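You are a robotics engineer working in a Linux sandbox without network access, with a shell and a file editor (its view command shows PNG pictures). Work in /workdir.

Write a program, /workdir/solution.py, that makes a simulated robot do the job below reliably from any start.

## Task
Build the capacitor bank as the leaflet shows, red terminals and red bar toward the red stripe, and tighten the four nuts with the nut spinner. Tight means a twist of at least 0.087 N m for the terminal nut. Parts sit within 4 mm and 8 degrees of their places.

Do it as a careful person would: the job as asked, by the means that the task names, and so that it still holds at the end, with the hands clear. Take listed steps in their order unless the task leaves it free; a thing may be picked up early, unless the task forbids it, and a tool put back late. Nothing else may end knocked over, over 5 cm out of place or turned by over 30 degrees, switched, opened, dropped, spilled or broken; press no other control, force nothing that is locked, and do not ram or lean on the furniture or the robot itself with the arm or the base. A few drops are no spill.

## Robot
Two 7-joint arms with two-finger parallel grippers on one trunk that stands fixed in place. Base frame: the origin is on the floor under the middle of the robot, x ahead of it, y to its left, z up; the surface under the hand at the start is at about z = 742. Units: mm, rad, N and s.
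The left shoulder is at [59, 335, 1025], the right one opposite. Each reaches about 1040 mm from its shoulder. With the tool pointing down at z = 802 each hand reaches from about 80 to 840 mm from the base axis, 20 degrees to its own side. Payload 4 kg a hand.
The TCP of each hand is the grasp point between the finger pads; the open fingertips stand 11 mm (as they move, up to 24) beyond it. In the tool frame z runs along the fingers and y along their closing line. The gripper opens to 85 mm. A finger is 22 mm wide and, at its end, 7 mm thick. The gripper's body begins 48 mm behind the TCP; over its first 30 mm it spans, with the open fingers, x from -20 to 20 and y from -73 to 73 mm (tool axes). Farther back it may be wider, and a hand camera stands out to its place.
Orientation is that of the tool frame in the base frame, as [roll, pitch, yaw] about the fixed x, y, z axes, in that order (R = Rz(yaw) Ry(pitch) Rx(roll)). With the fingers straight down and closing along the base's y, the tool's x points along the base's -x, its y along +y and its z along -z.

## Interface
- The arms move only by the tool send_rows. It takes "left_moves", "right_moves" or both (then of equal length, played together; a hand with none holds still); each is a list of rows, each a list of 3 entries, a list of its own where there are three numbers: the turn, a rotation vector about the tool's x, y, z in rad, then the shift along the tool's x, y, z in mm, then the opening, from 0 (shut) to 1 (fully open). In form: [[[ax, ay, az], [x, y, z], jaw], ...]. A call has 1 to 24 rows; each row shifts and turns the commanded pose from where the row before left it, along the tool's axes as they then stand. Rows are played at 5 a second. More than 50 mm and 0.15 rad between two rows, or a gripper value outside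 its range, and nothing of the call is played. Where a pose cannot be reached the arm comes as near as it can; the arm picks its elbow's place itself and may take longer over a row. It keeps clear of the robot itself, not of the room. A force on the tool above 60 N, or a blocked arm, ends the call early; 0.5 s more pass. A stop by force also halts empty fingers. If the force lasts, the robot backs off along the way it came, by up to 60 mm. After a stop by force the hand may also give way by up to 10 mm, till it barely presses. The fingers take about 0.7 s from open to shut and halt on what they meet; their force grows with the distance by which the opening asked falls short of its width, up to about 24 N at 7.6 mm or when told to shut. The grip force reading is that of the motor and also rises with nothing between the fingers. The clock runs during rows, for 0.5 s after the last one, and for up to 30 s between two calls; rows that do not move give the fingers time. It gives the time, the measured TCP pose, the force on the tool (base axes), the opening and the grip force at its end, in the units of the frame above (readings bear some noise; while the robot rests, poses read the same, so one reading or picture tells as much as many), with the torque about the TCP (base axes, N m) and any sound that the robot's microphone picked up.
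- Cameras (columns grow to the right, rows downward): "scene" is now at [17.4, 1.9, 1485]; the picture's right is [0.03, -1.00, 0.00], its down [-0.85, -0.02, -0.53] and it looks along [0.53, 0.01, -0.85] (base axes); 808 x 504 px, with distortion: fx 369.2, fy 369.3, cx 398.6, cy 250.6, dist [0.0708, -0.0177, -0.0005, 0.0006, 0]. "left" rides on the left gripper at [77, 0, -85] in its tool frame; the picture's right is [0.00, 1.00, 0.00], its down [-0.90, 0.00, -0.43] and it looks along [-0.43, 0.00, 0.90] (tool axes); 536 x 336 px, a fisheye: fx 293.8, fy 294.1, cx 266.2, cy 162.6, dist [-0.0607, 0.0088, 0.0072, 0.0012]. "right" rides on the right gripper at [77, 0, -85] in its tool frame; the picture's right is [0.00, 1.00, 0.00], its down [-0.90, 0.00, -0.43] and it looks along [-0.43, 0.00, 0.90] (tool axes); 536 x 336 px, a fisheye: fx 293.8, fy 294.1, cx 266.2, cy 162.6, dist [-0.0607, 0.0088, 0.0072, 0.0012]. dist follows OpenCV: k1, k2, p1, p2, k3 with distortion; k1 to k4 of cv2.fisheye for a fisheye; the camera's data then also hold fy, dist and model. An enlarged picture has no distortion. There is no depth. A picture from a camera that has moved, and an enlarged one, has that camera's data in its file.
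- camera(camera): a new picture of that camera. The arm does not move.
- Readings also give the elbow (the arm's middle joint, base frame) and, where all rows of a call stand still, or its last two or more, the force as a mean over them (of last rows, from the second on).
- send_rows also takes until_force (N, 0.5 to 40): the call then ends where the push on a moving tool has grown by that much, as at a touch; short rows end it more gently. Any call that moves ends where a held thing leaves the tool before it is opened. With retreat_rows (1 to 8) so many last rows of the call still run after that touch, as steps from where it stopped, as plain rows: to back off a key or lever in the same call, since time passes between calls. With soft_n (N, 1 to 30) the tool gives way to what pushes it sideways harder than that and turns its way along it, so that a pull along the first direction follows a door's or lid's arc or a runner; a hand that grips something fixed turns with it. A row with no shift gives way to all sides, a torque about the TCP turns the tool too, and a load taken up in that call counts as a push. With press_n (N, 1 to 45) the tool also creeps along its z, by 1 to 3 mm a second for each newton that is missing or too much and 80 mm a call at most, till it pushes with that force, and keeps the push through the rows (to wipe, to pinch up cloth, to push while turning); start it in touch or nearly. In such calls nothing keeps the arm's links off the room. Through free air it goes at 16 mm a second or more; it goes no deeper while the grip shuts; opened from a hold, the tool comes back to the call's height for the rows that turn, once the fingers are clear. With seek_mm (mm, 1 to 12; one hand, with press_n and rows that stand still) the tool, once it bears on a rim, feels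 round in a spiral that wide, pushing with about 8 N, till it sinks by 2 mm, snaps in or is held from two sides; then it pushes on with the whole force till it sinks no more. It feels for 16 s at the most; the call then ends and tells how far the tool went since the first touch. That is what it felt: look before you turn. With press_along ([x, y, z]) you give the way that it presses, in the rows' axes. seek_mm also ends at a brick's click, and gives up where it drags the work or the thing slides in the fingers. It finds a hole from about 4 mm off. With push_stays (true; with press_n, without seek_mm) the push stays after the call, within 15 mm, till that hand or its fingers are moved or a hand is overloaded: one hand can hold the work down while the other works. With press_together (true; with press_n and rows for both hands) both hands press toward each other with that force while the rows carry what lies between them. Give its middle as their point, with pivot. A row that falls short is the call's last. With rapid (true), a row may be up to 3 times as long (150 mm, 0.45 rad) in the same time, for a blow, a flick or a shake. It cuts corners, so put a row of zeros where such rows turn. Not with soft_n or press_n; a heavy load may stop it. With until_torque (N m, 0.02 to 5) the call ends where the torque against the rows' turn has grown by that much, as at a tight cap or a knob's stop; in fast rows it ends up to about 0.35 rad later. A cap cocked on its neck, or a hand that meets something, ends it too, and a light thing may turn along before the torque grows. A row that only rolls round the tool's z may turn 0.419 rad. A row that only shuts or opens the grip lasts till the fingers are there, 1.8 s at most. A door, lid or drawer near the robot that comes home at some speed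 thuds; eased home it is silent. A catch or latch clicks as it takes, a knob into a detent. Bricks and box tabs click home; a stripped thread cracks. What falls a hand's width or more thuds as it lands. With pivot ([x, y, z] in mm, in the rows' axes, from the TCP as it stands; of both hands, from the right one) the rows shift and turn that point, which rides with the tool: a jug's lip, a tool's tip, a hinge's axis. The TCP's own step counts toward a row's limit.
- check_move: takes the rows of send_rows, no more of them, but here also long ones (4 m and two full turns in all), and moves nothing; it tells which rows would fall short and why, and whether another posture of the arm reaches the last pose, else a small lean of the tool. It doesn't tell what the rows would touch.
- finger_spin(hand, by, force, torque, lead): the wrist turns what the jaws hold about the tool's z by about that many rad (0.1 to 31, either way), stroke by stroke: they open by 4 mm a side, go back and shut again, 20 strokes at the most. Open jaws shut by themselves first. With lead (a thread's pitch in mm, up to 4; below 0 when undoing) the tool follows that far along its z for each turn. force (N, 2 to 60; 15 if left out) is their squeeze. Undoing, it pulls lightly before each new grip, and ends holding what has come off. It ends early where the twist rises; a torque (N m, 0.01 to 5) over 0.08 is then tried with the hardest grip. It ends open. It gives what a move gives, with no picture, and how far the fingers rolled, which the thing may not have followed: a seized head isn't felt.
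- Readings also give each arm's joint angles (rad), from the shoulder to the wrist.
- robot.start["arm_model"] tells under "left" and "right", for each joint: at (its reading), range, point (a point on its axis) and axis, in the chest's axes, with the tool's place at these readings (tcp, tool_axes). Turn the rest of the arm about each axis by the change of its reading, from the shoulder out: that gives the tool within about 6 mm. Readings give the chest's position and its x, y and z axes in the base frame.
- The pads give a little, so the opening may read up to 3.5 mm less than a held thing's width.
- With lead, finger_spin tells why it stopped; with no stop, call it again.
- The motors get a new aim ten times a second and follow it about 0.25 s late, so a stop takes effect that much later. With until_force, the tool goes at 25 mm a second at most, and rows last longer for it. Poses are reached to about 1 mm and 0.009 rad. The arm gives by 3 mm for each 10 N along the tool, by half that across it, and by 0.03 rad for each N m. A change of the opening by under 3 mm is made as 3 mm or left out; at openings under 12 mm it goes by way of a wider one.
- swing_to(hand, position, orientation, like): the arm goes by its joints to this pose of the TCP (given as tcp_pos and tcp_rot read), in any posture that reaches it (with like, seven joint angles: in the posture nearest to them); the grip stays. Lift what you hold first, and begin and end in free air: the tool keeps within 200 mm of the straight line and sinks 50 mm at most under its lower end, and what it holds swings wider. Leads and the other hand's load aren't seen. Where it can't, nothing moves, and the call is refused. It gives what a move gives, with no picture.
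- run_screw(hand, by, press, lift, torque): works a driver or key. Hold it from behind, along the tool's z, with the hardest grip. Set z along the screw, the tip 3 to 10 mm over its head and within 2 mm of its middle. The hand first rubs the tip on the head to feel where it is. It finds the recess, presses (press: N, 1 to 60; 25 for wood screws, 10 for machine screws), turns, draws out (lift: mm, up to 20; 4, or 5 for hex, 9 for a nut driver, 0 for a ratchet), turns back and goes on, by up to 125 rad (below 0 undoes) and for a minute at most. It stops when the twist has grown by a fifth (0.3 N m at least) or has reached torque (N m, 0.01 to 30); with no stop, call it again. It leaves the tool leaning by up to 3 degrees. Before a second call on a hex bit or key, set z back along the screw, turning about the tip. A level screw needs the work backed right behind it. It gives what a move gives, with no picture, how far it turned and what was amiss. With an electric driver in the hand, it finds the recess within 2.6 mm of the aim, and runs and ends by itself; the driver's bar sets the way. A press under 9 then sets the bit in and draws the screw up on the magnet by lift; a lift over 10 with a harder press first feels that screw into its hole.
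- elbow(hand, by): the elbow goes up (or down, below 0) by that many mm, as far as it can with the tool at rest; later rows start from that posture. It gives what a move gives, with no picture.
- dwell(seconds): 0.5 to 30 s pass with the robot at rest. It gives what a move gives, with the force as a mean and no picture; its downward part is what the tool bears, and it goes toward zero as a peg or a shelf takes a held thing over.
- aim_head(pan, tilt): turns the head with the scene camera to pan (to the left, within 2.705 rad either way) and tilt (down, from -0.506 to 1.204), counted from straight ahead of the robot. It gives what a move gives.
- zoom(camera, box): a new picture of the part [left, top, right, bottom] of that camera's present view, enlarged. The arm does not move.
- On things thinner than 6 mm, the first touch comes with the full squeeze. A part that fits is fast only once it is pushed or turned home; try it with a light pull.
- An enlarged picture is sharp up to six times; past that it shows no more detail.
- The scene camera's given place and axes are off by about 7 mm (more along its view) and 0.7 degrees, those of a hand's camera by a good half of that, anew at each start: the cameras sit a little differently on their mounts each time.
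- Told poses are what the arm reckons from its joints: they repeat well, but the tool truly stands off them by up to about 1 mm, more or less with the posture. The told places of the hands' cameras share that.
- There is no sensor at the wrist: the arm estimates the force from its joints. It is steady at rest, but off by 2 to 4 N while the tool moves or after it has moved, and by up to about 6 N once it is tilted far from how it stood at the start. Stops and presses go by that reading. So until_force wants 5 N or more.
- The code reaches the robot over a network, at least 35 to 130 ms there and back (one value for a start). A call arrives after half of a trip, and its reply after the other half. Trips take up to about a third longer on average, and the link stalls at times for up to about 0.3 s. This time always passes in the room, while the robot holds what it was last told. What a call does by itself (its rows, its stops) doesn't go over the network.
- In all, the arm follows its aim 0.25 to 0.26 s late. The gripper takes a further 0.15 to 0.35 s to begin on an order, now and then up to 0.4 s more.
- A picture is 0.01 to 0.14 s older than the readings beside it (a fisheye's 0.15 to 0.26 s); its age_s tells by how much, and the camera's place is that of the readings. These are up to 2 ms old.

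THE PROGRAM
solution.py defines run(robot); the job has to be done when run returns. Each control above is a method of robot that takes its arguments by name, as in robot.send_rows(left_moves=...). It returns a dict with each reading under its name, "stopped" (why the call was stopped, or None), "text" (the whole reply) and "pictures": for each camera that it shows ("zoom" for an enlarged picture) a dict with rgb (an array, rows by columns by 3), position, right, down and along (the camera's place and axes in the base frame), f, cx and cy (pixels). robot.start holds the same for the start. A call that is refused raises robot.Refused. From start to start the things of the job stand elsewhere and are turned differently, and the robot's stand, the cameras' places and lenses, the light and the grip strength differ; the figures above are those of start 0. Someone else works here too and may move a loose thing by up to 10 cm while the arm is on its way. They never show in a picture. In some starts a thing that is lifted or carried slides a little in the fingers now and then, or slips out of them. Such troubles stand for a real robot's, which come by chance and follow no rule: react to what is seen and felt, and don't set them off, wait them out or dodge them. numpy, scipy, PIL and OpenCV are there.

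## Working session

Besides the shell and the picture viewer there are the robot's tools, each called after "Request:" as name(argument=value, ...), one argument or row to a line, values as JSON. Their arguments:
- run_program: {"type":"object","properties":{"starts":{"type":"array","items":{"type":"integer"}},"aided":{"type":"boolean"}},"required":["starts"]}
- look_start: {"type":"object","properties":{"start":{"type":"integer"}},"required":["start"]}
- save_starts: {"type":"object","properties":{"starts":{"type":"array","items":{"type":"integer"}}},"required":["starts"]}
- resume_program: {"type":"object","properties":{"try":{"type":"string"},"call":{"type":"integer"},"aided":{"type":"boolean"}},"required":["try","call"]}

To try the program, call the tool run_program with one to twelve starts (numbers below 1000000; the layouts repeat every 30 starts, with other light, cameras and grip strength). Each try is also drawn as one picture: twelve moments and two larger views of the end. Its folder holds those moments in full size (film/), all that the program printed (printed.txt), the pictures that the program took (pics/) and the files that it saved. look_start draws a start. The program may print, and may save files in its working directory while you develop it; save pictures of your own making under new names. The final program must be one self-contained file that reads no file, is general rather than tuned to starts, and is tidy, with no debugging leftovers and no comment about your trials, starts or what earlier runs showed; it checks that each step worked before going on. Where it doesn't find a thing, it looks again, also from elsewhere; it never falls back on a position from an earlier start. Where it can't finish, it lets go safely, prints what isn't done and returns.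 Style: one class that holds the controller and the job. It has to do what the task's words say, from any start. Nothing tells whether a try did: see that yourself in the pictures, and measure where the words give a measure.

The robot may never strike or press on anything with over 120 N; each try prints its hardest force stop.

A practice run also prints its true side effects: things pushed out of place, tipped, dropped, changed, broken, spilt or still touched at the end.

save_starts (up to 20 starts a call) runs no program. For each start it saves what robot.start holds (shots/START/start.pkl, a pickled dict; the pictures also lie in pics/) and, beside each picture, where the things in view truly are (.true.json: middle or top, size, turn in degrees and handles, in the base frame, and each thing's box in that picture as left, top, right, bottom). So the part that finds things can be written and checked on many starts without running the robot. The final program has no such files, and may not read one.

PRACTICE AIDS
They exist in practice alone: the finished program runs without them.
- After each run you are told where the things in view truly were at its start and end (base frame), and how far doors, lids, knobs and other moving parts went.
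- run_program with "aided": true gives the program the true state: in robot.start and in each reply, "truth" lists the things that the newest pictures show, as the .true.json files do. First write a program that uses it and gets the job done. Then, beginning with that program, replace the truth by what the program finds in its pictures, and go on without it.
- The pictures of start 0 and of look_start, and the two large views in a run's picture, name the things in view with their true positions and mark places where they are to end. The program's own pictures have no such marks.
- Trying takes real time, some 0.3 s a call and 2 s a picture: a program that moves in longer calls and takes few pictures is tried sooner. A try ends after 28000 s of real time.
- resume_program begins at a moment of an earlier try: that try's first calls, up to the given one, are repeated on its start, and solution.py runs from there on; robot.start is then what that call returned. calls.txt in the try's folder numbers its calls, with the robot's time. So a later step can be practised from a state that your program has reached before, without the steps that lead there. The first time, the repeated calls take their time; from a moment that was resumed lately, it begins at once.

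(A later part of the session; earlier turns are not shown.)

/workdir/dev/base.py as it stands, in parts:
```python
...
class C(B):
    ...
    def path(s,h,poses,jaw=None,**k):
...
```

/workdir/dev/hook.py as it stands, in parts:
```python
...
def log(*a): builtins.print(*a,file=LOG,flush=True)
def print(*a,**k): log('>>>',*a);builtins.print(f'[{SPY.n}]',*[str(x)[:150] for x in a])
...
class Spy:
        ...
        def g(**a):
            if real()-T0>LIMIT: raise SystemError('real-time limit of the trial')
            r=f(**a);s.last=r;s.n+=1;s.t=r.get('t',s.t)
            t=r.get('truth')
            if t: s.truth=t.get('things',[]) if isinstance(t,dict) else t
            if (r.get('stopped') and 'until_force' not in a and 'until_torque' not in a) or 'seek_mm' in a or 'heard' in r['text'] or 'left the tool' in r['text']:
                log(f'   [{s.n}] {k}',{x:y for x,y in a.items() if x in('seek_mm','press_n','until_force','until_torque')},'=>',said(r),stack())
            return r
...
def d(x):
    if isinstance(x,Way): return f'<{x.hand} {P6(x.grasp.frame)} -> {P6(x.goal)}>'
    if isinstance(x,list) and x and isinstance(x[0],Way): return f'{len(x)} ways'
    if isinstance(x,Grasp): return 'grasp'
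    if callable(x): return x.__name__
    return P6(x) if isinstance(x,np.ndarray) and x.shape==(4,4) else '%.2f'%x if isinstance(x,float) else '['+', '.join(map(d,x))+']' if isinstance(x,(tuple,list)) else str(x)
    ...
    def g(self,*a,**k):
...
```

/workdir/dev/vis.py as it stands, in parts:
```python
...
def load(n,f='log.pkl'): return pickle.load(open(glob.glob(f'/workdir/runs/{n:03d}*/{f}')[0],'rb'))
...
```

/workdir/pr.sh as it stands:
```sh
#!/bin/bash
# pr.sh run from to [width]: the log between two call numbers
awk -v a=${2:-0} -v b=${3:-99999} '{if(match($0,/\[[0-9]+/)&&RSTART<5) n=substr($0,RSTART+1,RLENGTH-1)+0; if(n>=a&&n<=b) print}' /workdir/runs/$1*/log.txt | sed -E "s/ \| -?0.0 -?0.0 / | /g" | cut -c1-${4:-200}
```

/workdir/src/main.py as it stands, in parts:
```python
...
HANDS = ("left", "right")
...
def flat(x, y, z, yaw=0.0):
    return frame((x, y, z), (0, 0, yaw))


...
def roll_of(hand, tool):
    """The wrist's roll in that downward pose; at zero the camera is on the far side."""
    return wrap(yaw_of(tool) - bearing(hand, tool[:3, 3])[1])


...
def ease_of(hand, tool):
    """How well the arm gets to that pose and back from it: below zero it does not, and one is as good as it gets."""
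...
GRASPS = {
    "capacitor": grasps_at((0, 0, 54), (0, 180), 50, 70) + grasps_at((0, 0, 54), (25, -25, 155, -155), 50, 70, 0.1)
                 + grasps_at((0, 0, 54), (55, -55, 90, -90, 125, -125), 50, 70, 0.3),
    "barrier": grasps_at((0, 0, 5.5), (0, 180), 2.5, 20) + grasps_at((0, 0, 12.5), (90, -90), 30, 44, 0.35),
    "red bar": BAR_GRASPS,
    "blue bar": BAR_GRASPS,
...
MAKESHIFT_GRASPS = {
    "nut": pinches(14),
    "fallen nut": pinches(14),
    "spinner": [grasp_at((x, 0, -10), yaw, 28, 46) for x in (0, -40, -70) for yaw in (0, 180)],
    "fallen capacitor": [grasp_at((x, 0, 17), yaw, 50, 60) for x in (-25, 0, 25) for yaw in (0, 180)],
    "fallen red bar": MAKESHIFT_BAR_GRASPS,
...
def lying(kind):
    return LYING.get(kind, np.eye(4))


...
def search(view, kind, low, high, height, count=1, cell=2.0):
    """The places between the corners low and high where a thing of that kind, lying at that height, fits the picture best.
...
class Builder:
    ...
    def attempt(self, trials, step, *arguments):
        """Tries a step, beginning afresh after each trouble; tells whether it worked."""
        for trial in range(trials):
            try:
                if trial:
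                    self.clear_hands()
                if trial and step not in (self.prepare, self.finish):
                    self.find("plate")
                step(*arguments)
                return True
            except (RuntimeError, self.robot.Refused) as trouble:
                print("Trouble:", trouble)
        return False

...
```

View /tmp/r.png

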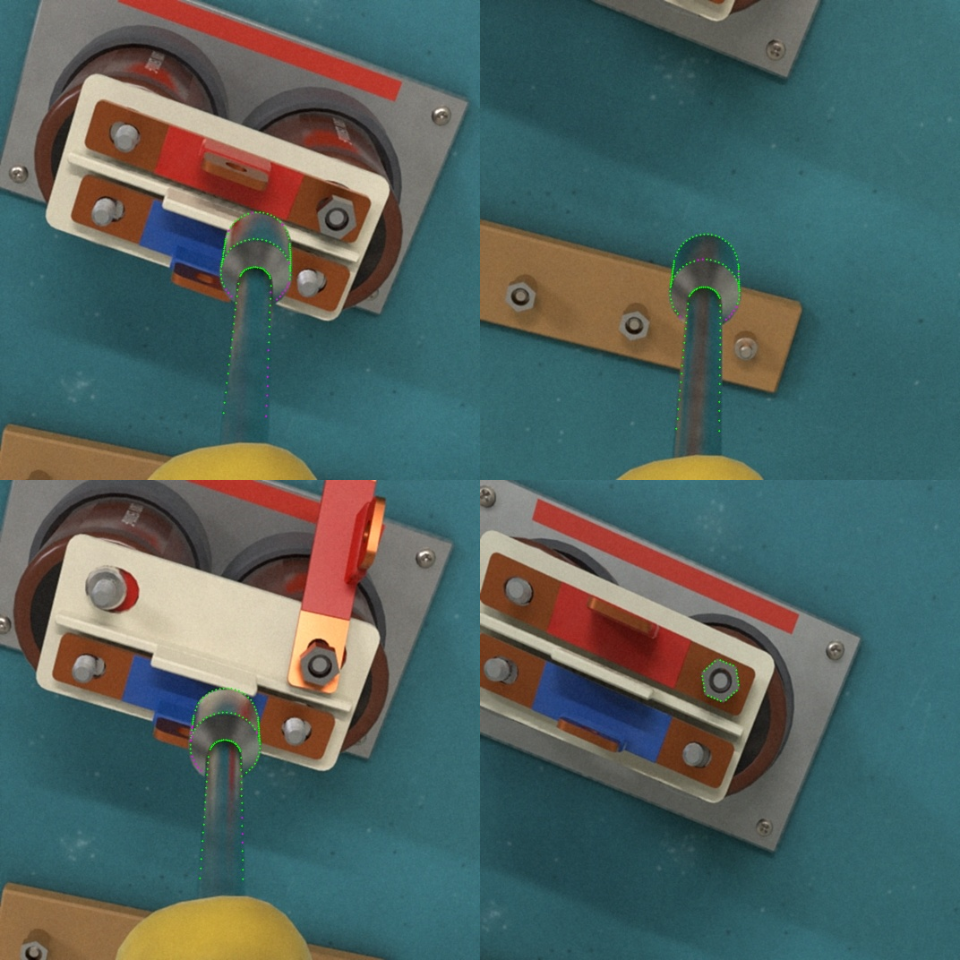

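```bash
cd /workdir/runs/027_start249; ls | grep -v "jpg\|pkl"; sed -n '404,432p' calls.txt | cut -c1-260; python3 - <<'E'
import json,glob
for f in sorted(glob.glob('pics/*.json'))[-40:]:
    if 'true' not in f: print(f,end=' ')
E
ls r04*
```

```text
calls.txt
film
film.png
log.txt
pics
printed.txt
solution.py
404 682.4 s send_rows
405 684.5 s send_rows
406 685.9 s send_rows
407 687.5 s send_rows
408 688.3 s swing_to
409 689.4 s dwell
410 689.4 s zoom
411 690.5 s dwell
412 690.6 s zoom
413 691.7 s dwell
414 691.7 s zoom
415 694.1 s send_rows
416 695.0 s swing_to
417 696.0 s send_rows
418 696.7 s send_rows
419 697.5 s send_rows
420 698.2 s send_rows
421 700.6 s send_rows
422 708.7 s send_rows
423 714.5 s send_rows
424 715.6 s send_rows
425 716.7 s dwell
426 716.7 s zoom
427 721.5 s send_rows
428 722.6 s dwell
429 722.6 s zoom
430 723.6 s send_rows
431 725.0 s send_rows
432 739.8 s swing_to
pics/281_zoom.json pics/287_zoom.json pics/297_zoom.json pics/301_zoom.json pics/307_zoom.json pics/316_zoom.json pics/321_zoom.json pics/323_zoom.json pics/329_zoom.json pics/339_zoom.json pics/343_zoom.json pics/349_zoom.json pics/371_zoom.json pics/378_zoom.json pics/383_zoom.json pics/388_zoom.json pics/395_zoom.json pics/401_zoom.json pics/411_zoom.json pics/416_zoom.json pics/424_zoom.json pics/429_zoom.json pics/445_zoom.json pics/447_zoom.json pics/454_zoom.json pics/456_zoom.json pics/458_zoom.json pics/471_zoom.json pics/474_zoom.json pics/480_zoom.json pics/482_zoom.json pics/490_zoom.json pics/497_zoom.json pics/499_zoom.json pics/508_zoom.json pics/514_zoom.json pics/516_zoom.json pics/525_zoom.json pics/531_zoom.json pics/533_zoom.json r0429.pkl
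r0429_1.jpg
```

View /workdir/runs/027_start249/r0429_1.jpg

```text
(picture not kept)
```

```bash
cd /workdir; grep "stroke nut" runs/027_start250/log.txt | cut -c1-220; python3 - <<'E'
import sys,pickle;sys.path[:0]=['src','dev']
from v1 import *
b,a,m=pickle.load(open('runs/027_start249/r0429.pkl','rb'))
T=b['gripper'][1][0];print(T.round(3),m,np.degrees(roll_of('right',T)))
E
```

```text
[403 t678 r1162] stroke nut 1 842/-91 L(1.4 -0.7 10.5) T(1.2 0.6 9.6)-0.10 U9.7<-34>-0.09 up19.8<842/-36>F-4 R1(66/88/193) idle 0.03 842/-36 plate(439,-59,756|91,0) due-1494 True 
[415 t704 r1241] stroke nut 1 842/-36 L(-0.4 0.3 9.2) T(0.4 -0.2 8.3)-0.07 U8.3<27>-0.01 up18.6<841/28>F-2 R1(105/140/225) idle 0.00 841/28 plate(439,-59,756|91,0) due-1190 True 
[427 t731 r1319] stroke nut 1 841/28 L(0.2 1.0 8.9) T(0.0 0.3 7.3)-0.07 U7.5<93>-0.13 up17.6<840/96>F-2 R2(92/97/196) idle -0.01 840/96 plate(439,-59,756|91,0) due-885 True 
[439 t758 r1395] stroke nut 1 840/96 L(-0.8 0.1 7.8) T(0.1 -0.0 7.1)-0.11 U7.0<151>-0.09 up16.2<839/153>F-3 R1(90/105/210) idle -0.01 839/153 plate(439,-59,756|91,0) due-580 True 
[451 t786 r1478] stroke nut 1 839/153 L(-0.8 -1.0 7.1) T(1.0 -0.9 6.0)0.10 U6.2<-152>-0.11 up16.7<838/-153>F-3 R0(87/142/234) idle -0.02 838/-153 plate(440,-59,756|91,0) due-275 True 
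[491 t844 r1629] stroke nut 1 838/-153 L(-0.8 0.1 5.6) T(-0.7 -0.8 4.8)@4.85!-0.02 0.03:-77 0.03:-79 -0.01:-81 -0.00:-83 T(0.4 -0.2 4.5)0.04 U4.8<-76>0.03 up15.0<837/-76>F-3 R0(106/153/253) idle 0.02 837/-76 plate(440,-5
[530 t901 r1777] stroke nut 1 837/-76 L(-0.4 0.2 4.9) T(-0.9 -0.5 0.4)@0.81!0.13 0.23:-111 0.19:-113 0.24:-116 0.28:-118 0.35:-119 0.38:-121 0.22:-124 U0.2<-124>-0.01 up10.1<837/-123>F-3 R0(75/141/227) idle 0.02 837/-123
[[-2.6400e-01 -9.6400e-01  2.9000e-02  4.4440e+02]
 [-9.6300e-01  2.6500e-01  4.6000e-02 -2.5500e+01]
 [-5.2000e-02 -1.6000e-02 -9.9900e-01  1.0114e+03]
 [ 0.0000e+00  0.0000e+00  0.0000e+00  1.0000e+00]] [451.7283537   -7.28950178 830.66483992] -144.0762581737191
```

```bash
cd /workdir; python3 - <<'E'
import re,glob,numpy as np
for f in sorted(glob.glob('runs/02[3-7]*/log.txt')):
    tip=None;out=[]
    for l in open(f):
        m=re.search(r'check_hold \w+ -> .*\[ *(-?[\d.]+) +(-?[\d.]+) +(1[6-9][\d.]+) *\]',l)
        if m: tip=np.array([float(x) for x in m.groups()])
        if '] stroke' in l and tip is not None:
            T=[tuple(map(float,x.split())) for x in re.findall(r'T\(([^)]*)\)',l)]
            if T: out.append((np.hypot(*tip[:2]),max(np.hypot(*t[:2]) for t in T)))
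    if out:
        o=np.array(out);print(f[5:17],len(o),'max tip %.1f'%o[:,0].max(),'drift at it %.1f'%o[o[:,0].argmax(),1],'max drift %.1f'%o[:,1].max())
E
sed -n '394,404p' runs/027_start250/calls.txt
```

```text
023_start161 9 max tip 2.8 drift at it 0.2 max drift 1.2
024_start180 28 max tip 1.4 drift at it 0.9 max drift 1.4
024_start182 30 max tip 15.5 drift at it 1.0 max drift 1.9
024_start183 21 max tip 2.9 drift at it 2.8 max drift 2.8
024_start184 26 max tip 17.9 drift at it 0.5 max drift 4.8
024_start185 27 max tip 3.6 drift at it 0.7 max drift 1.5
024_start186 28 max tip 4.5 drift at it 0.9 max drift 2.2
024_start188 30 max tip 6.3 drift at it 1.3 max drift 1.9
024_start189 27 max tip 6.2 drift at it 1.0 max drift 3.1
024_start190 27 max tip 2.1 drift at it 0.7 max drift 2.3
024_start191 26 max tip 2.8 drift at it 0.5 max drift 2.3
025_start161 14 max tip 1.2 drift at it 0.5 max drift 2.7
026_start181 28 max tip 4.4 drift at it 1.0 max drift 2.1
026_start184 28 max tip 16.8 drift at it 1.4 max drift 2.2
026_start188 29 max tip 11.9 drift at it 2.7 max drift 2.7
026_start189 28 max tip 5.8 drift at it 2.2 max drift 2.7
026_start192 28 max tip 3.8 drift at it 0.6 max drift 1.6
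026_start212 27 max tip 7.6 drift at it 0.2 max drift 2.7
026_start215 30 max tip 1.7 drift at it 0.5 max drift 1.6
027_start249 1 max tip 9.6 drift at it 17.6 max drift 17.6
027_start250 7 max tip 3.4 drift at it 1.1 max drift 1.3
394 658.8 s send_rows
395 666.1 s send_rows
396 668.6 s send_rows
397 669.8 s send_rows
398 670.9 s dwell
399 671.0 s zoom
400 675.8 s send_rows
401 676.9 s dwell
402 677.0 s zoom
403 677.9 s send_rows
404 683.0 s send_rows
```

```bash
cd /workdir; python3 - <<'E'
import re,glob
for f in sorted(glob.glob('runs/0[12]*/log.txt')):
    L=open(f).read().split('\n');prov=-99;last=None
    for i,l in enumerate(L):
        if 'PROVOKE' in l: prov=i
        if 'has slipped out' in l and i-prov>4:
            st=[x for x in L[max(0,i-4):i] if 'left the tool' in x or 'heard' in x]
            print(f[5:17],l[12:60].replace(' has slipped out of the',''),'|',st[-1].split(']')[-1][-60:] if st else '-')
E
```

```text
021_start150  the red bar left hand |  install/fetch/pick/move
021_start154  the capacitor 2 left han |  install/fetch/pick/move
021_start154  the nut 3 left hand |  start_nut/fetch/pick/move
021_start154  the nut 3 left hand |  start_nut/fetch/relocate/put_down/travel/release/grip
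021_start157  the capacitor 1 left han |  install/aim/sees/travel
021_start157  the blue bar left hand |  install/aim/sees/travel
021_start157  the blue bar left hand |  install/fetch/pick/move
021_start157  the blue bar left hand | -
021_start157  the blue bar left hand |  install/aim/sees/travel
021_start157  the nut 4 right hand |  start_nut/aim/sees/travel
021_start159  the capacitor 2 left han |  install/fetch/pick/move
021_start159  the barrier right hand |  install/aim/sees/travel/swing
021_start160  the capacitor 2 left han |  install/fetch/pick/move
021_start160  the barrier left hand |  install/fetch/pick/move
024_start181  the nut 3 left hand |  start_nut/aim/sees/travel/swing
024_start183  the spinner left hand |  clear_hands/park/travel/swing
024_start187  the nut 3 left hand | -
024_start187  the spinner right hand |  tighten/take_spinner/move
026_start183  the capacitor 1 left han |  install/fetch/pick/move
026_start183  the nut 3 left hand |  start_nut/aim/sees/travel
026_start187  the barrier right hand |  install/fetch/pick/move
026_start187  the barrier right hand |  install/aim/sees/travel
026_start187  the barrier right hand |  install/fetch/pick/move
026_start187  the blue bar left hand |  install/aim/sees/travel
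026_start187  the nut 4 right hand |  start_nut/aim/sees/travel
026_start193  the nut 3 left hand |  start_nut/fetch/relocate/put_down/travel/release/grip
026_start210  the barrier left hand |  install/fetch/pick/move
026_start210  the barrier left hand |  install/fetch/pick/move
026_start210  the nut 3 left hand |  start_nut/settle/move
026_start215  the nut 2 left hand |  start_nut/settle/move
027_start241  the capacitor 1 left han |  install/aim/sees/travel
027_start242  the barrier left hand |  install/fetch/pick/move
027_start242 ntimeError(f"the {hold.name} has slipped out of  | -
027_start242 : the nut 1 left hand | -
027_start242 imeError('the nut 1 left  | -
027_start246  the nut 2 left hand |  start_nut/aim/sees/travel
027_start247  the capacitor 1 left han |  install/fetch/pick/move
027_start249  the capacitor 1 left han |  install/fetch/pick/move
```

```bash
cd /workdir; for r in 244 245 246 247 248 251; do echo "== $r"; grep "PROVOKE\|>>>\|finds_on_bank\|find_nut\|MARK start\|relocate_nut\|examine" runs/027_start$r/log.txt | sed -E 's/ \| .*\)//; s/ t[0-9]+ r[0-9]+//; s/Trouble: //' | cut -c1-70 | grep -v slipped | awk '{k=$0; sub(/^\[[0-9]+\] /,"",k); if(c[k]++<1 || /PROVOKE/) printf "%s; ", $0}'; echo; done
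```

```text
== 244
[251] find_nut nut 1 -> None; [268] PROVOKE ('nut 1', 'start_nut/travel', 0.61) (429.2 241.1 951.4; === MARK start_nut ('nut 1',) True call 295 t 469.6 r 790; [301] find_nut nut 2 -> None; [311] PROVOKE ('nut 2', 'pick/move', 0.5) (485.2 4.0 793.5; [337] finds_on_bank nut 2 -> True; >>> neither hand can get at the nut 2; >>> the fingers met something on their way to the nut 2; === MARK start_nut ('nut 2',) False call 457 t 781.2 r 1233; [463] find_nut nut 3 -> None; [478] PROVOKE ('nut 3', 'sees/travel', 0.34) (484.1 7.0 893.1; [504] finds_on_bank nut 3 -> True; >>> neither hand can get at the nut 3; === MARK start_nut ('nut 3',) True call 577 t 983.9 r 1557; [583] find_nut nut 4 -> None; [596] PROVOKE ('nut 4', 'sees/travel', 0.92) (454.7 149.2 952.3; [622] examine left nut 4 [510.89 170.12 741.59] -> True; [651] relocate_nut nut 4 -> None; [667] examine left nut 4 [389.34  -7.45 741.59] -> True; [682] PROVOKE ('nut 4', 'sees/travel', 0.58) (403.5 46.4 952.5; [708] finds_on_bank nut 4 -> True; >>> neither hand can get at the nut 4; === MARK start_nut ('nut 4',) False call 785 t 1371.5 r 2189; >>> [True, False, True, False]; 
== 245
[252] find_nut nut 1 -> None; [271] PROVOKE ('nut 1', 'start_nut/travel', 0.85) (389.0 -83.1 952.9; [321] finds_on_bank nut 1 -> False; [349] PROVOKE ('nut 1', 'start_nut/travel', 0.61) (393.6 -105.2 952.5; === MARK start_nut ('nut 1',) True call 449 t 759.2 r 1200; [459] find_nut nut 2 -> None; [476] PROVOKE ('nut 2', 'sees/travel', 0.24) (631.3 -46.4 893.2; [502] finds_on_bank nut 2 -> False; [522] examine left nut 2 [ 648.   -108.27  741.35] -> True; [540] PROVOKE ('nut 2', 'sees/travel', 0.51) (647.6 -107.4 952.0; [586] examine left nut 2 [ 647.83 -108.23  741.35] -> True; === MARK start_nut ('nut 2',) True call 632 t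 1042.3 r 1692; [658] finds_on_bank nut 3 -> True; [658] find_nut nut 3 -> None; >>> neither hand can get at the nut 3; === MARK start_nut ('nut 3',) True call 827 t 1397.1 r 2210; [851] finds_on_bank nut 4 -> True; [851] find_nut nut 4 -> None; >>> neither hand can get at the nut 4; === MARK start_nut ('nut 4',) False call 976 t 1725.4 r 2697; >>> [True, True, True, False]; 
== 246
[251] find_nut nut 1 -> None; [264] PROVOKE ('nut 1', 'sees/travel', 0.47) (563.0 53.7 951.9; [290] finds_on_bank nut 1 -> False; [312] PROVOKE ('nut 1', 'sees/travel', 0.5) (526.1 18.1 952.0; === MARK start_nut ('nut 1',) True call 391 t 654.7 r 1064; [401] find_nut nut 2 -> None; [415] PROVOKE ('nut 2', 'sees/travel', 0.99) (323.8 12.1 951.8; [441] examine left nut 2 [255.16 -76.62 741.77] -> True; [464] relocate_nut nut 2 -> None; [481] examine left nut 2 [ 359.56 -108.23  741.77] -> True; [524] examine left nut 2 [ 366.09 -115.11  741.77] -> True; [543] PROVOKE ('nut 2', 'sees/travel', 0.71) (351.5 -88.8 952.9; [569] finds_on_bank nut 2 -> False; [589] examine left nut 2 [621.03 102.31 741.77] -> True; [630] examine left nut 2 [616.31  99.3  741.77] -> True; === MARK start_nut ('nut 2',) True call 674 t 1188.9 r 2066; [698] finds_on_bank nut 3 -> False; [730] examine left nut 3 [544.    11.   749.77] -> True; [730] find_nut nut 3 -> None; [759] relocate_nut nut 3 -> None; [775] examine left nut 3 [ 479.18 -151.54  741.77] -> True; >>> the nut 3 is not where it was; [803] examine left nut 3 [ 479.62 -152.07  741.77] -> True; >>> the fingers met something on their way to the nut 3; [836] examine left nut 3 [ 486.77 -141.65  741.77] -> True; [866] examine left nut 3 [ 484.21 -141.11  741.77] -> True; [896] examine left nut 3 [ 484.41 -139.72  741.77] -> True; [928] examine left nut 3 [ 485.09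 -141.29  741.77] -> True; === MARK start_nut ('nut 3',) False call 939 t 1700.9 r 3045; [977] finds_on_bank nut 4 -> False; [1025] examine left nut 4 [ 487.   -140.    749.77] -> True; [1025] find_nut nut 4 -> None; [1045] PROVOKE ('nut 4', 'pick/move', 0.88) (487.1 -138.6 785.7; [1071] examine left nut 4 [ 486.65 -139.    749.77] -> True;     self.relocate_nut(name);   File "solution.py", line 1196, in relocate_nut; >>> EXC SystemError('real-time limit of the trial'); 
== 247
[267] find_nut nut 1 -> None; [283] PROVOKE ('nut 1', 'sees/travel', 0.82) (351.4 105.0 952.1; [309] finds_on_bank nut 1 -> False; [337] PROVOKE ('nut 1', 'start_nut/move', 0.92) (338.0 123.7 921.6; === MARK start_nut ('nut 1',) True call 352 t 574.0 r 912; [360] find_nut nut 2 -> None; [376] PROVOKE ('nut 2', 'sees/travel', 0.9) (382.5 115.2 953.4; [402] examine left nut 2 [358.49  47.55 740.86] -> True; [421] PROVOKE ('nut 2', 'start_nut/move', 0.44) (399.0 141.2 921.5; === MARK start_nut ('nut 2',) True call 436 t 711.0 r 1100; [444] find_nut nut 3 -> None; [459] PROVOKE ('nut 3', 'pick/move', 0.84) (634.8 -75.0 792.6; [485] finds_on_bank nut 3 -> False; [517] PROVOKE ('nut 3', 'start_nut/move', 0.86) (401.1 118.5 921.1; === MARK start_nut ('nut 3',) True call 532 t 904.2 r 1392; [556] finds_on_bank nut 4 -> False; [580] examine left nut 4 [416.68  66.85 740.86] -> True; [580] find_nut nut 4 -> None; [590] PROVOKE ('nut 4', 'pick/move', 0.44) (417.7 65.4 775.7; [616] examine left nut 4 [416.35  68.01 740.86] -> True; [633] PROVOKE ('nut 4', 'sees/travel', 0.42) (417.7 67.2 869.8; [659] examine left nut 4 [417.52  67.44 740.86] -> True; === MARK start_nut ('nut 4',) True call 696 t 1163.3 r 1823; >>> [True, True, True, True]; 
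== 248
[247] find_nut nut 1 -> None; [263] PROVOKE ('nut 1', 'sees/travel', 0.45) (476.8 140.1 951.9; [289] finds_on_bank nut 1 -> False; [318] PROVOKE ('nut 1', 'start_nut/travel', 0.99) (269.6 -39.1 952.9; [356] examine left nut 1 [256.01 -87.94 741.2 ] -> True; === MARK start_nut ('nut 1',) True call 395 t 650.5 r 1046; [403] find_nut nut 2 -> None; [416] PROVOKE ('nut 2', 'sees/travel', 0.9) (329.0 11.3 952.8; [442] finds_on_bank nut 2 -> True; [474] relocate_nut nut 2 -> None; [490] examine left nut 2 [479.57  -0.49 741.2 ] -> True; >>> the nut 2 is not where it was; [518] examine left nut 2 [478.23  65.53 741.2 ] -> True; [535] PROVOKE ('nut 2', 'start_nut/travel', 0.51) (294.7 -2.9 951.9; >>> neither hand can get at the nut 2; === MARK start_nut ('nut 2',) False call 626 t 1116.6 r 1758; [636] find_nut nut 3 -> None; [652] PROVOKE ('nut 3', 'sees/travel', 0.5) (515.4 48.8 952.7; [678] finds_on_bank nut 3 -> True; >>> neither hand can get at the nut 3; === MARK start_nut ('nut 3',) False call 779 t 1452.4 r 2251; [803] finds_on_bank nut 4 -> True; [803] find_nut nut 4 -> None; >>> neither hand can get at the nut 4; === MARK start_nut ('nut 4',) False call 1000 t 1906.2 r 2929; >>> [True, False, False, False]; 
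== 251
[257] find_nut nut 1 -> None; [269] PROVOKE ('nut 1', 'pick/move', 0.6) (573.9 13.2 794.4; [291] finds_on_bank nut 1 -> False; [312] PROVOKE ('nut 1', 'pick/move', 0.68) (573.7 13.7 793.8; === MARK start_nut ('nut 1',) True call 383 t 617.2 r 1023; [389] find_nut nut 2 -> None; [401] PROVOKE ('nut 2', 'pick/move', 0.94) (577.3 -27.8 792.4; [423] finds_on_bank nut 2 -> False; [447] PROVOKE ('nut 2', 'start_nut/travel', 0.32) (482.0 -96.3 951.9; === MARK start_nut ('nut 2',) True call 544 t 842.9 r 1408; [552] find_nut nut 3 -> None; [567] PROVOKE ('nut 3', 'pick/move', 0.96) (573.8 -112.3 794.9; [589] finds_on_bank nut 3 -> False; [613] PROVOKE ('nut 3', 'sees/travel', 0.3) (574.6 -112.2 863.6; [635] examine left nut 3 [ 466.87 -183.04  742.  ] -> True; === MARK start_nut ('nut 3',) True call 673 t 1032.6 r 1746; [679] find_nut nut 4 -> None; [693] PROVOKE ('nut 4', 'sees/travel', 0.61) (577.5 -111.1 952.5; [715] examine left nut 4 [ 609.03 -117.86  742.  ] -> True; [739] PROVOKE ('nut 4', 'start_nut/move', 0.5) (488.9 14.0 921.8; === MARK start_nut ('nut 4',) True call 754 t 1175.4 r 1965; >>> [True, True, True, True]; 
```

```bash
cd /workdir; ./pr.sh 027_start246 720 780 250 | grep -v "fit spinner\|fit holder\|truth"; echo; grep "PLACED\|FETCHED\|no place\|>>>\|examine\|relocate_nut\|grip left 0\|grip right 0" runs/027_start240/log.txt runs/027_start242/log.txt runs/027_start243/log.txt | sed -E 's/runs.027_start//; s/.log.txt//; s/ t[0-9]+ r[0-9]+//' | awk -F'[][]' '$2>245 || $2==""' | cut -c1-150
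```

```text
   [722] candidates nut at [420.  20.]: nut(368,26,842|-122,180) nut(545,11,752|-124,0) nut(430,49,842|-29,0) nut(154,162,48|14,180)
   [722] candidates fallen nut at [420.  20.]: nut(368,26,842|-122,180) nut(545,11,752|-124,0) nut(430,49,842|-29,0) nut(154,162,48|14,180)
[722 t1253 r2185] sight left nut 3 [420.  20. 742.] -> False
   [726] candidates nut at [560.  20.]: 0.85(544,11,749|0) nut(368,26,842|-122,180) nut(545,11,752|-124,0) nut(430,49,842|-29,0) nut(154,162,48|14,180)
   [726] candidates fallen nut at [560.  20.]: 0.85(542,11,749|0) nut(368,26,842|-122,180) nut(545,11,752|-124,0) nut(430,49,842|-29,0) nut(154,162,48|14,180)
   [730] candidates nut at [544.  11.]: 0.92(544,11,749|0) nut(368,26,842|-122,180) nut(545,11,752|-124,0) nut(430,49,842|-29,0) nut(154,162,48|14,180)
   [730] candidates fallen nut at [544.  11.]: 0.90(541,12,749|0) nut(368,26,842|-122,180) nut(545,11,752|-124,0) nut(430,49,842|-29,0) nut(154,162,48|14,180)
   [730] fit nut q=1.00 (544.2 11.3 749.8 | -4.1) d=(-0.4 -0.3 0.0 | -4.1) T:nut(545,11,752|-124,0)
[730 t1260 r2199] examine left nut 3 [544.    11.   749.77] -> True
[730 t1260 r2199] sight left nut 3 [560.  20. 742.] -> True
[730 t1260 r2199] find_nut nut 3 -> None
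[730 t1260 r2199] plan nut 3 -> [-inf, None]
[734 t1270 r2218] survey nut 3 holder -> None plate(399,37|-178) holder(549,-9|-102) nut 3(544,11|-4) leaflet(646,12|-100) spinner(324,-280|12) 
[734 t1270 r2218] plan nut 3 -> [-inf, None]
[734 t1270 r2226] plan nut 3 -> [0.05, <left (0.0 0.0 26.3 | 180.0 0.0 0.0) -> (544.2 11.3 776.1 | 180.0 0.0 -4.1)>]
   [739] fit nut q=1.00 (543.9 11.3 749.8 | -4.4) d=(-0.3 -0.0 0.0 | -0.2) T:nut(545,11,752|-124,0)
[741 t1291 r2258] approach left (543.9 11.3 776.1 | 180.0 0.0 -4.4) -> -0.76 F [0.1, -0.1, 3.0] w 15.2
[743 t1293 r2263] grip left 0 -> 8.40 F [0.2, 0.0, 5.7] w 8.4
   [746] fit nut q=0.82 (544.3 9.9 769.9 | 0.1 -4.1 -4.6) d=(0.6 -1.8 -1.3 | -0.0 -4.1 -0.0) T:nut(544,10,771|-125,13)
[746 t1295 r2269] check_hold left -> (0.6 1.8 27.6 | 180.0 4.1 0.0)
[746 t1295 r2269] pick nut 3 <left (0.0 0.0 26.3 | 180.0 0.0 0.0) -> (544.2 11.3 776.1 | 180.0 0.0 -4.1)> -> None
[750 t1305 r2297] survey nut 3 holder -> None plate(399,37|-178) holder(549,-9|-102) leaflet(646,12|-100) spinner(324,-280|12) 
   [755] fit nut q=0.87 (478.5 -151.6 773.1 | 0.2 0.3 -134.3) d=(1.3 -0.9 -0.2 | 0.0 0.3 0.6) T:nut(479,-151,773|106,2)
[755 t1325 r2346] check_hold left -> (1.8 2.6 27.7 | 179.9 3.8 -0.5)
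[757 t1327 r2352] approach left (481.8 -151.9 763.8 | -180.0 3.8 -135.5) 6 2 -> 14.73 F [-0.2, -1.0, 3.5] w 8.4
[758 t1329 r2355] grip left 22.40 -> 22.40 F [0.0, -1.4, 2.7] w 22.4
[759 t1330 r2357] put_down left (480.0 -150.0 742.0 | -135.0) -> None
[759 t1330 r2357] lay_aside left -> None
[759 t1330 r2357] relocate_nut nut 3 -> None
   [765] candidates spinner at [ 324. -280.]: 1.01(323,-279,754|12) 
[765 t1350 r2393] sight right spinner [ 324.  -280.   755.3] -> True
   [771] candidates nut at [ 480. -150.]: 0.96(479,-151,741|0) nut(368,26,842|-122,180) nut(481,-150,752|104,0) nut(430,49,842|-29,0) nut(154,162,48|14,180)
   [771] candidates fallen nut at [ 480. -150.]: 1.01(422,-89,741|0) 0.94(447,-125,741|0) 0.93(498,-195,741|0) nut(368,26,842|-122,180) nut(481,-150,752|104,0) nut(430,49,842|-29,0) nut(154,162,48|14,180)
   [775] candidates nut at [ 479. -152.]: 0.89(480,-148,741|0) nut(368,26,842|-122,180) nut(481,-150,752|104,0) nut(430,49,842|-29,0) nut(154,162,48|14,180)
   [775] candidates fallen nut at [ 479. -152.]: nut(368,26,842|-122,180) nut(481,-150,752|104,0) nut(430,49,842|-29,0) nut(154,162,48|14,180)
   [775] fit nut q=1.00 (480.6 -149.1 741.8 | 0.9 1.7 -16.9) d=(-0.2 -0.1 0.0 | 0.9 1.7 -16.9) T:nut(481,-150,752|104,0)
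[775 t1369 r2423] examine left nut 3 [ 479.18 -151.54  741.77] -> True
[775 t1369 r2423] sight left nut 3 [ 480.18 -149.54  741.77] -> True
[775 t1369 r2423] find_nut nut 3 -> None
[775 t1369 r2424] plan nut 3 -> [0.60, <left (0.0 1.7 25.1 | 180.0 0.0 -90.0) -> (367.6 49.1 867.9 | 180.0 0.0 -88.6)>]
   [780] fit nut q=0.73 (482.7 -144.0 741.8 | 8.6 3.5 -16.5) d=(0.5 5.5 -0.1 | 7.7 1.8 0.4) T:nut(481,-150,752|104,0)
>>> Trouble: the nut 3 is not where it was

240:[253] grip left 0 -> 9.90 F [-0.9, 1.9, 0.3] w 9.9
240:FETCHED left nut(579,134,782|-90,1) nut(579,91,760|-90,0) nut(579,49,760|-90,0) nut(579,7,760|-90,0)
240:PLACED (661.2 231.3 767.3 | 180.0 -68.8 -4.8)
240:[285] examine left nut 1 [673.37 231.3  741.11] -> True
240:[298] grip left 0 -> 11.60 F [-1.6, 1.7, 0.4] w 11.6
240:[314] relocate_nut nut 1 -> None
240:[330] examine left nut 1 [ 539.96 -120.39  741.11] -> True
240:[341] grip left 0 -> 9.90 F [-2.1, 0.5, 0.3] w 9.9
240:FETCHED left nut(539,-120,766|-61,180) nut(579,91,760|-90,0) nut(579,49,760|-90,0) nut(579,7,760|-90,0)
240:>>> edge the left hand did not arrive (stopped in row 10 (left hand): the arm was blocked (upper arm on something outside); the commanded pose is 
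240:[381] examine left nut 1 [ 540.46 -119.61  741.11] -> True
240:[393] grip left 0 -> 9.90 F [-0.7, 0.2, 0.5] w 9.9
240:FETCHED left nut(540,-120,766|120,180) nut(579,91,760|-90,0) nut(579,49,760|-90,0) nut(579,7,760|-90,0)
240:PLACED (664.4 181.1 766.5 | 180.0 -68.8 8.3)
240:[425] examine left nut 1 [672.36 184.33 741.11] -> True
240:[434] grip left 0 -> 9.90 F [-2.1, 1.1, -0.4] w 9.9
240:FETCHED left nut(671,184,766|-82,0) nut(579,91,760|-90,0) nut(579,49,760|-90,0) nut(579,7,760|-90,0)
240:PLACED (618.1 274.3 766.7 | 180.0 -68.8 -9.2)
240:[466] examine left nut 1 [630.09 272.81 741.11] -> True
240:[479] grip left 0 -> 9.90 F [-0.8, 2.0, 0.2] w 9.9
240:FETCHED left nut(629,272,766|81,180) nut(579,91,760|-90,0) nut(579,49,760|-90,0) nut(579,7,760|-90,0)
240:PLACED (660.8 240.7 767.1 | 180.0 -68.8 8.3)
240:[511] examine left nut 1 [673.95 247.1  741.11] -> True
240:[522] grip left 0 -> 11.60 F [-1.9, 1.3, 0.8] w 11.6
240:[534] relocate_nut nut 1 -> None
240:[551] examine left nut 1 [ 365.83 -120.83  741.11] -> True
240:[560] grip left 0 -> 9.90 F [-1.3, 1.5, 2.4] w 9.9
240:FETCHED left nut(365,-120,765|-154,2) nut(579,91,760|-90,0) nut(579,49,760|-90,0) nut(579,7,760|-90,0)
240:>>> edge the left hand did not arrive (stopped in row 10 (left hand): the arm was blocked (upper arm on something outside); the commanded pose is 
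240:[600] examine left nut 1 [ 540.73 -118.67  741.11] -> True
240:[610] grip left 0 -> 9.90 F [-1.7, 0.8, 1.2] w 9.9
240:FETCHED left nut(540,-119,766|-1,0) nut(579,91,760|-90,0) nut(579,49,760|-90,0) nut(579,7,760|-90,0)
240:PLACED (661.6 231.0 766.9 | 180.0 -68.8 -4.8)
240:[642] examine left nut 1 [670.97 230.46 741.11] -> True
240:[657] grip left 0 -> 11.60 F [-2.0, 2.2, 0.6] w 11.6
240:[673] relocate_nut nut 1 -> None
240:[689] examine left nut 1 [ 539.51 -119.79  741.11] -> True
240:[701] grip left 0 -> 9.90 F [-2.4, 0.9, 0.1] w 9.9
240:FETCHED left nut(539,-120,766|180,180) nut(579,91,760|-90,0) nut(579,49,760|-90,0) nut(579,7,760|-90,0)
240:>>> edge the left hand did not arrive (out of reach)
240:>>> EXC Refused('it found no way there; nothing moved')
242:>>> Trouble: the barrier is not where it was
242:>>> Trouble: the barrier has slipped out of the left hand
242:[255] grip left 0 -> 3.60 F [0.3, 0.0, 0.1] w 3.6
242:[294] grip left 0 -> 10.10 F [-0.1, -0.7, 0.2] w 10.1
242:FETCHED left nut(531,148,782|-95,1) nut(524,64,760|-95,0) nut(520,22,760|-95,0)
242:>>> edge the left hand did not arrive (stopped in row 10 (left hand): the arm was blocked; the commanded pose is now the measured one)
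242:>>> EXC RuntimeError('the nut 1 has slipped out of the left hand')
243:[267] grip left 0 -> 9.90 F [-0.4, 1.3, -0.7] w 9.9
243:FETCHED left nut(452,46,781|-75,0) nut(463,5,760|-75,0) nut(474,-36,760|-75,0) nut(485,-76,760|-75,0)
243:>>> edge the left hand did not arrive (out of reach)
243:[307] examine left nut 1 [ 389.94 -179.26  741.14] -> True
243:[319] grip left 0 -> 9.90 F [0.7, 0.7, 0.5] w 9.9
243:FETCHED left nut(390,-179,766|180,0) nut(463,5,760|-75,0) nut(474,-36,760|-75,0) nut(485,-76,760|-75,0)
243:no place
243:[362] grip left 0 -> 9.90 F [-0.5, 1.7, -0.4] w 9.9
243:FETCHED left nut(812,298,745|-148,90) nut(464,4,782|-75,1) nut(474,-36,760|-75,0) nut(485,-76,760|-75,0)
243:>>> edge the left hand did not arrive (stopped in row 9 (left hand): the arm was blocked (upper arm on something outside); the commanded pose is n
243:>>> EXC RuntimeError('the left hand did not arrive (stopped in row 1 (left hand): the arm was blocked (upper arm on something outside); the comman
```

```bash
cd /workdir; ./pr.sh 027_start241 66 156 220 | grep -v "truth" | tail -22; grep -h "grip left 0\|relocate_nut" runs/027_start248/log.txt | grep -B1 relocate_nut | cut -c1-100; cat > dev/v13.py <<'E'
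import sys;sys.path[:0]=['/workdir/src']
from main import *
ys=range(420,-421,-30);xs=range(760,150,-40)
kinds=sys.argv[1:]
rows={x:[] for x in xs}
for kind in kinds:
    gs=GRASPS[kind]+MAKESHIFT_GRASPS.get(kind,[]);gs=gs[::7] if len(gs)>100 else gs
    gs=[g for g in gs]
    for x in xs:
        rows[x].append(''.join('0123456789#'[round(10*np.mean([any(ease_of(h,flat(x,y,742,a)@lying(kind)@g.frame)>0 for h in HANDS for g in gs) for a in np.arange(10)*np.pi/5]))] for y in ys))
print('    ',*['%-29s'%k for k in kinds])
for x in xs: print(x,*rows[x],sep='  ')
E
python3 dev/v13.py "fallen capacitor" "fallen barrier" "fallen red bar" "fallen nut" &  python3 dev/v13.py capacitor barrier "red bar" spinner > /tmp/b.txt; wait; cat /tmp/b.txt
```

```text
[125 t234 r327] approach left (409.3 106.7 818.5 | 180.0 -0.2 -99.4) -> 3.64 F [0.2, -0.2, -1.2] w 50.0
[125 t234 r327] insert left (409.2 106.3 746.5 | -100.3) -> None
[126 t235 r329] grip left 62.00 -> 61.90 F [0.2, -0.3, 0.9] w 61.9
   [129] fit capacitor q=0.94 (409.4 106.1 746.5 | -100.0) d=(0.2 0.3 0.0 | 0.3) T:capacitor(410,106,795|-101,0)
[129 t238 r334] confirm left capacitor 1 (409.2 106.3 746.5 | -100.3) -> True
=== MARK install ('capacitor 1',) True call 130 t 239.1 r 336
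[134 t252 r354] survey capacitor 2 -> None plate(403,75|-100) leaflet(638,24|-86) holder(554,8|-84) spinner(476,-188|-8) barrier(480,310|-84) red bar(280,158|-112) blue bar(326,-72|-48) 
   [138] candidates capacitor at [412. 110.]: capacitor(410,106,795|-101,0) capacitor(210,207,766|111,90)
   [138] candidates fallen capacitor at [412. 110.]: capacitor(410,106,795|-101,0) capacitor(210,207,766|111,90)
[138 t261 r363] sight left capacitor 2 [412. 110. 742.] -> False
   [142] candidates capacitor at [354.  92.]: capacitor(410,106,795|-101,0) capacitor(210,207,766|111,90)
   [142] candidates fallen capacitor at [354.  92.]: 0.62(361,107,741|-12) 0.62(247,203,741|-148) capacitor(410,106,795|-101,0) capacitor(210,207,766|111,90)
   [146] candidates capacitor at [361. 107.]: capacitor(410,106,795|-101,0) capacitor(210,207,766|111,90)
   [146] candidates fallen capacitor at [361. 107.]: capacitor(410,106,795|-101,0) capacitor(210,207,766|111,90)
[146 t273 r379] examine left capacitor 2 [361.   107.   741.46] -> False
   [150] candidates capacitor at [247. 203.]: capacitor(410,106,795|-101,0) capacitor(210,207,766|111,90)
   [150] candidates fallen capacitor at [247. 203.]: 0.75(240,218,741|-156) 0.67(262,190,741|140) capacitor(410,106,795|-101,0) capacitor(210,207,766|111,90)
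[150 t277 r385] examine left capacitor 2 [247.   203.   741.46] -> True
[150 t277 r385] sight left capacitor 2 [354.  92. 742.] -> True
[154 t287 r402] survey capacitor 2 holder -> None plate(403,75|-100) holder(554,8|-84) capacitor 2(240,218|-156) leaflet(638,24|-86) spinner(476,-188|-8) barrier(480,310|-84) red bar(280,158|-112) blue bar(326,-72|-48) 
>>> Trouble: neither hand can get at the capacitor 2
[154 t287 r403] clear_hands -> None
[458 t766 r1212] grip left 0 -> 11.20 F [-1.0, -0.3, -1.1] w 11.2
[474 t792 r1267] relocate_nut nut 2 -> None
     fallen capacitor              fallen barrier                fallen red bar                fallen nut                   
760  #########88644544688#########  44444445556666666665554444444  ##########863212368##########  ##########000000000##########
720  #############989#############  55565555666666666666666556555  #############898#############  ##############0##############
680  #############################  56666655666666666666666666665  #############################  #############################
640  #############################  66666666666666666666666666666  #############################  #############################
600  #############################  66666677777778887777777666666  #############################  #############################
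560  #############################  77888777788888888888777788877  #############################  #############################
520  #############################  77666776788888888888887766677  #############################  #############################
480  #############################  88888888899998889999998888888  #############################  #############################
440  #############################  888888898999#####9999#9888888  #############################  #############################
400  #############################  7888877789#########9998788887  #############################  #############################
360  #############################  7778777789#########9998778777  #############################  #############################
320  #############################  7777777779##########998777777  #############################  #############################
280  ##889###################988##  777677777899#####999998776777  #88788#################88788#  #00000#################00000#
240  55555558##############9555555  776677767899#####999888776677  43333447###############433334  00000000###############000000
200  544344559#############9443445  676677667899#####999887776676  000000138##############000000  000000000##############000000
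160  332123449#############9321233  667676677899#####999887676766  000000007##############000000  000000000##############000000
     capacitor                     barrier                       red bar                       spinner                      
760  ##############0##############  ##############8##############  #############989#############  #########84432023448#########
720  #############################  #############################  #############################  #############858#############
680  #############################  #############################  #############################  #############################
640  #############################  #############################  #############################  #############################
600  #############################  #############################  #############################  #############################
560  #############################  #############################  #############################  #############################
520  #############################  #############################  #############################  #############################
480  #############################  #############################  #############################  #############################
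440  #############################  #############################  #############################  #############################
400  #############################  #############################  #############################  #############################
360  #############################  #############################  #############################  #############################
320  #############################  #############################  #############################  #############################
280  #############################  #############################  #############################  #45546#################85554#
240  #############################  #6204###################4026#  #84258#################85248#  32101236##############9530123
200  0000004################000000  00000006###############000000  00000006##############7000000  000000045#############8420000
160  00000000###############000000  000000004##############000000  000000005#############7000000  000000044#############8420000
```

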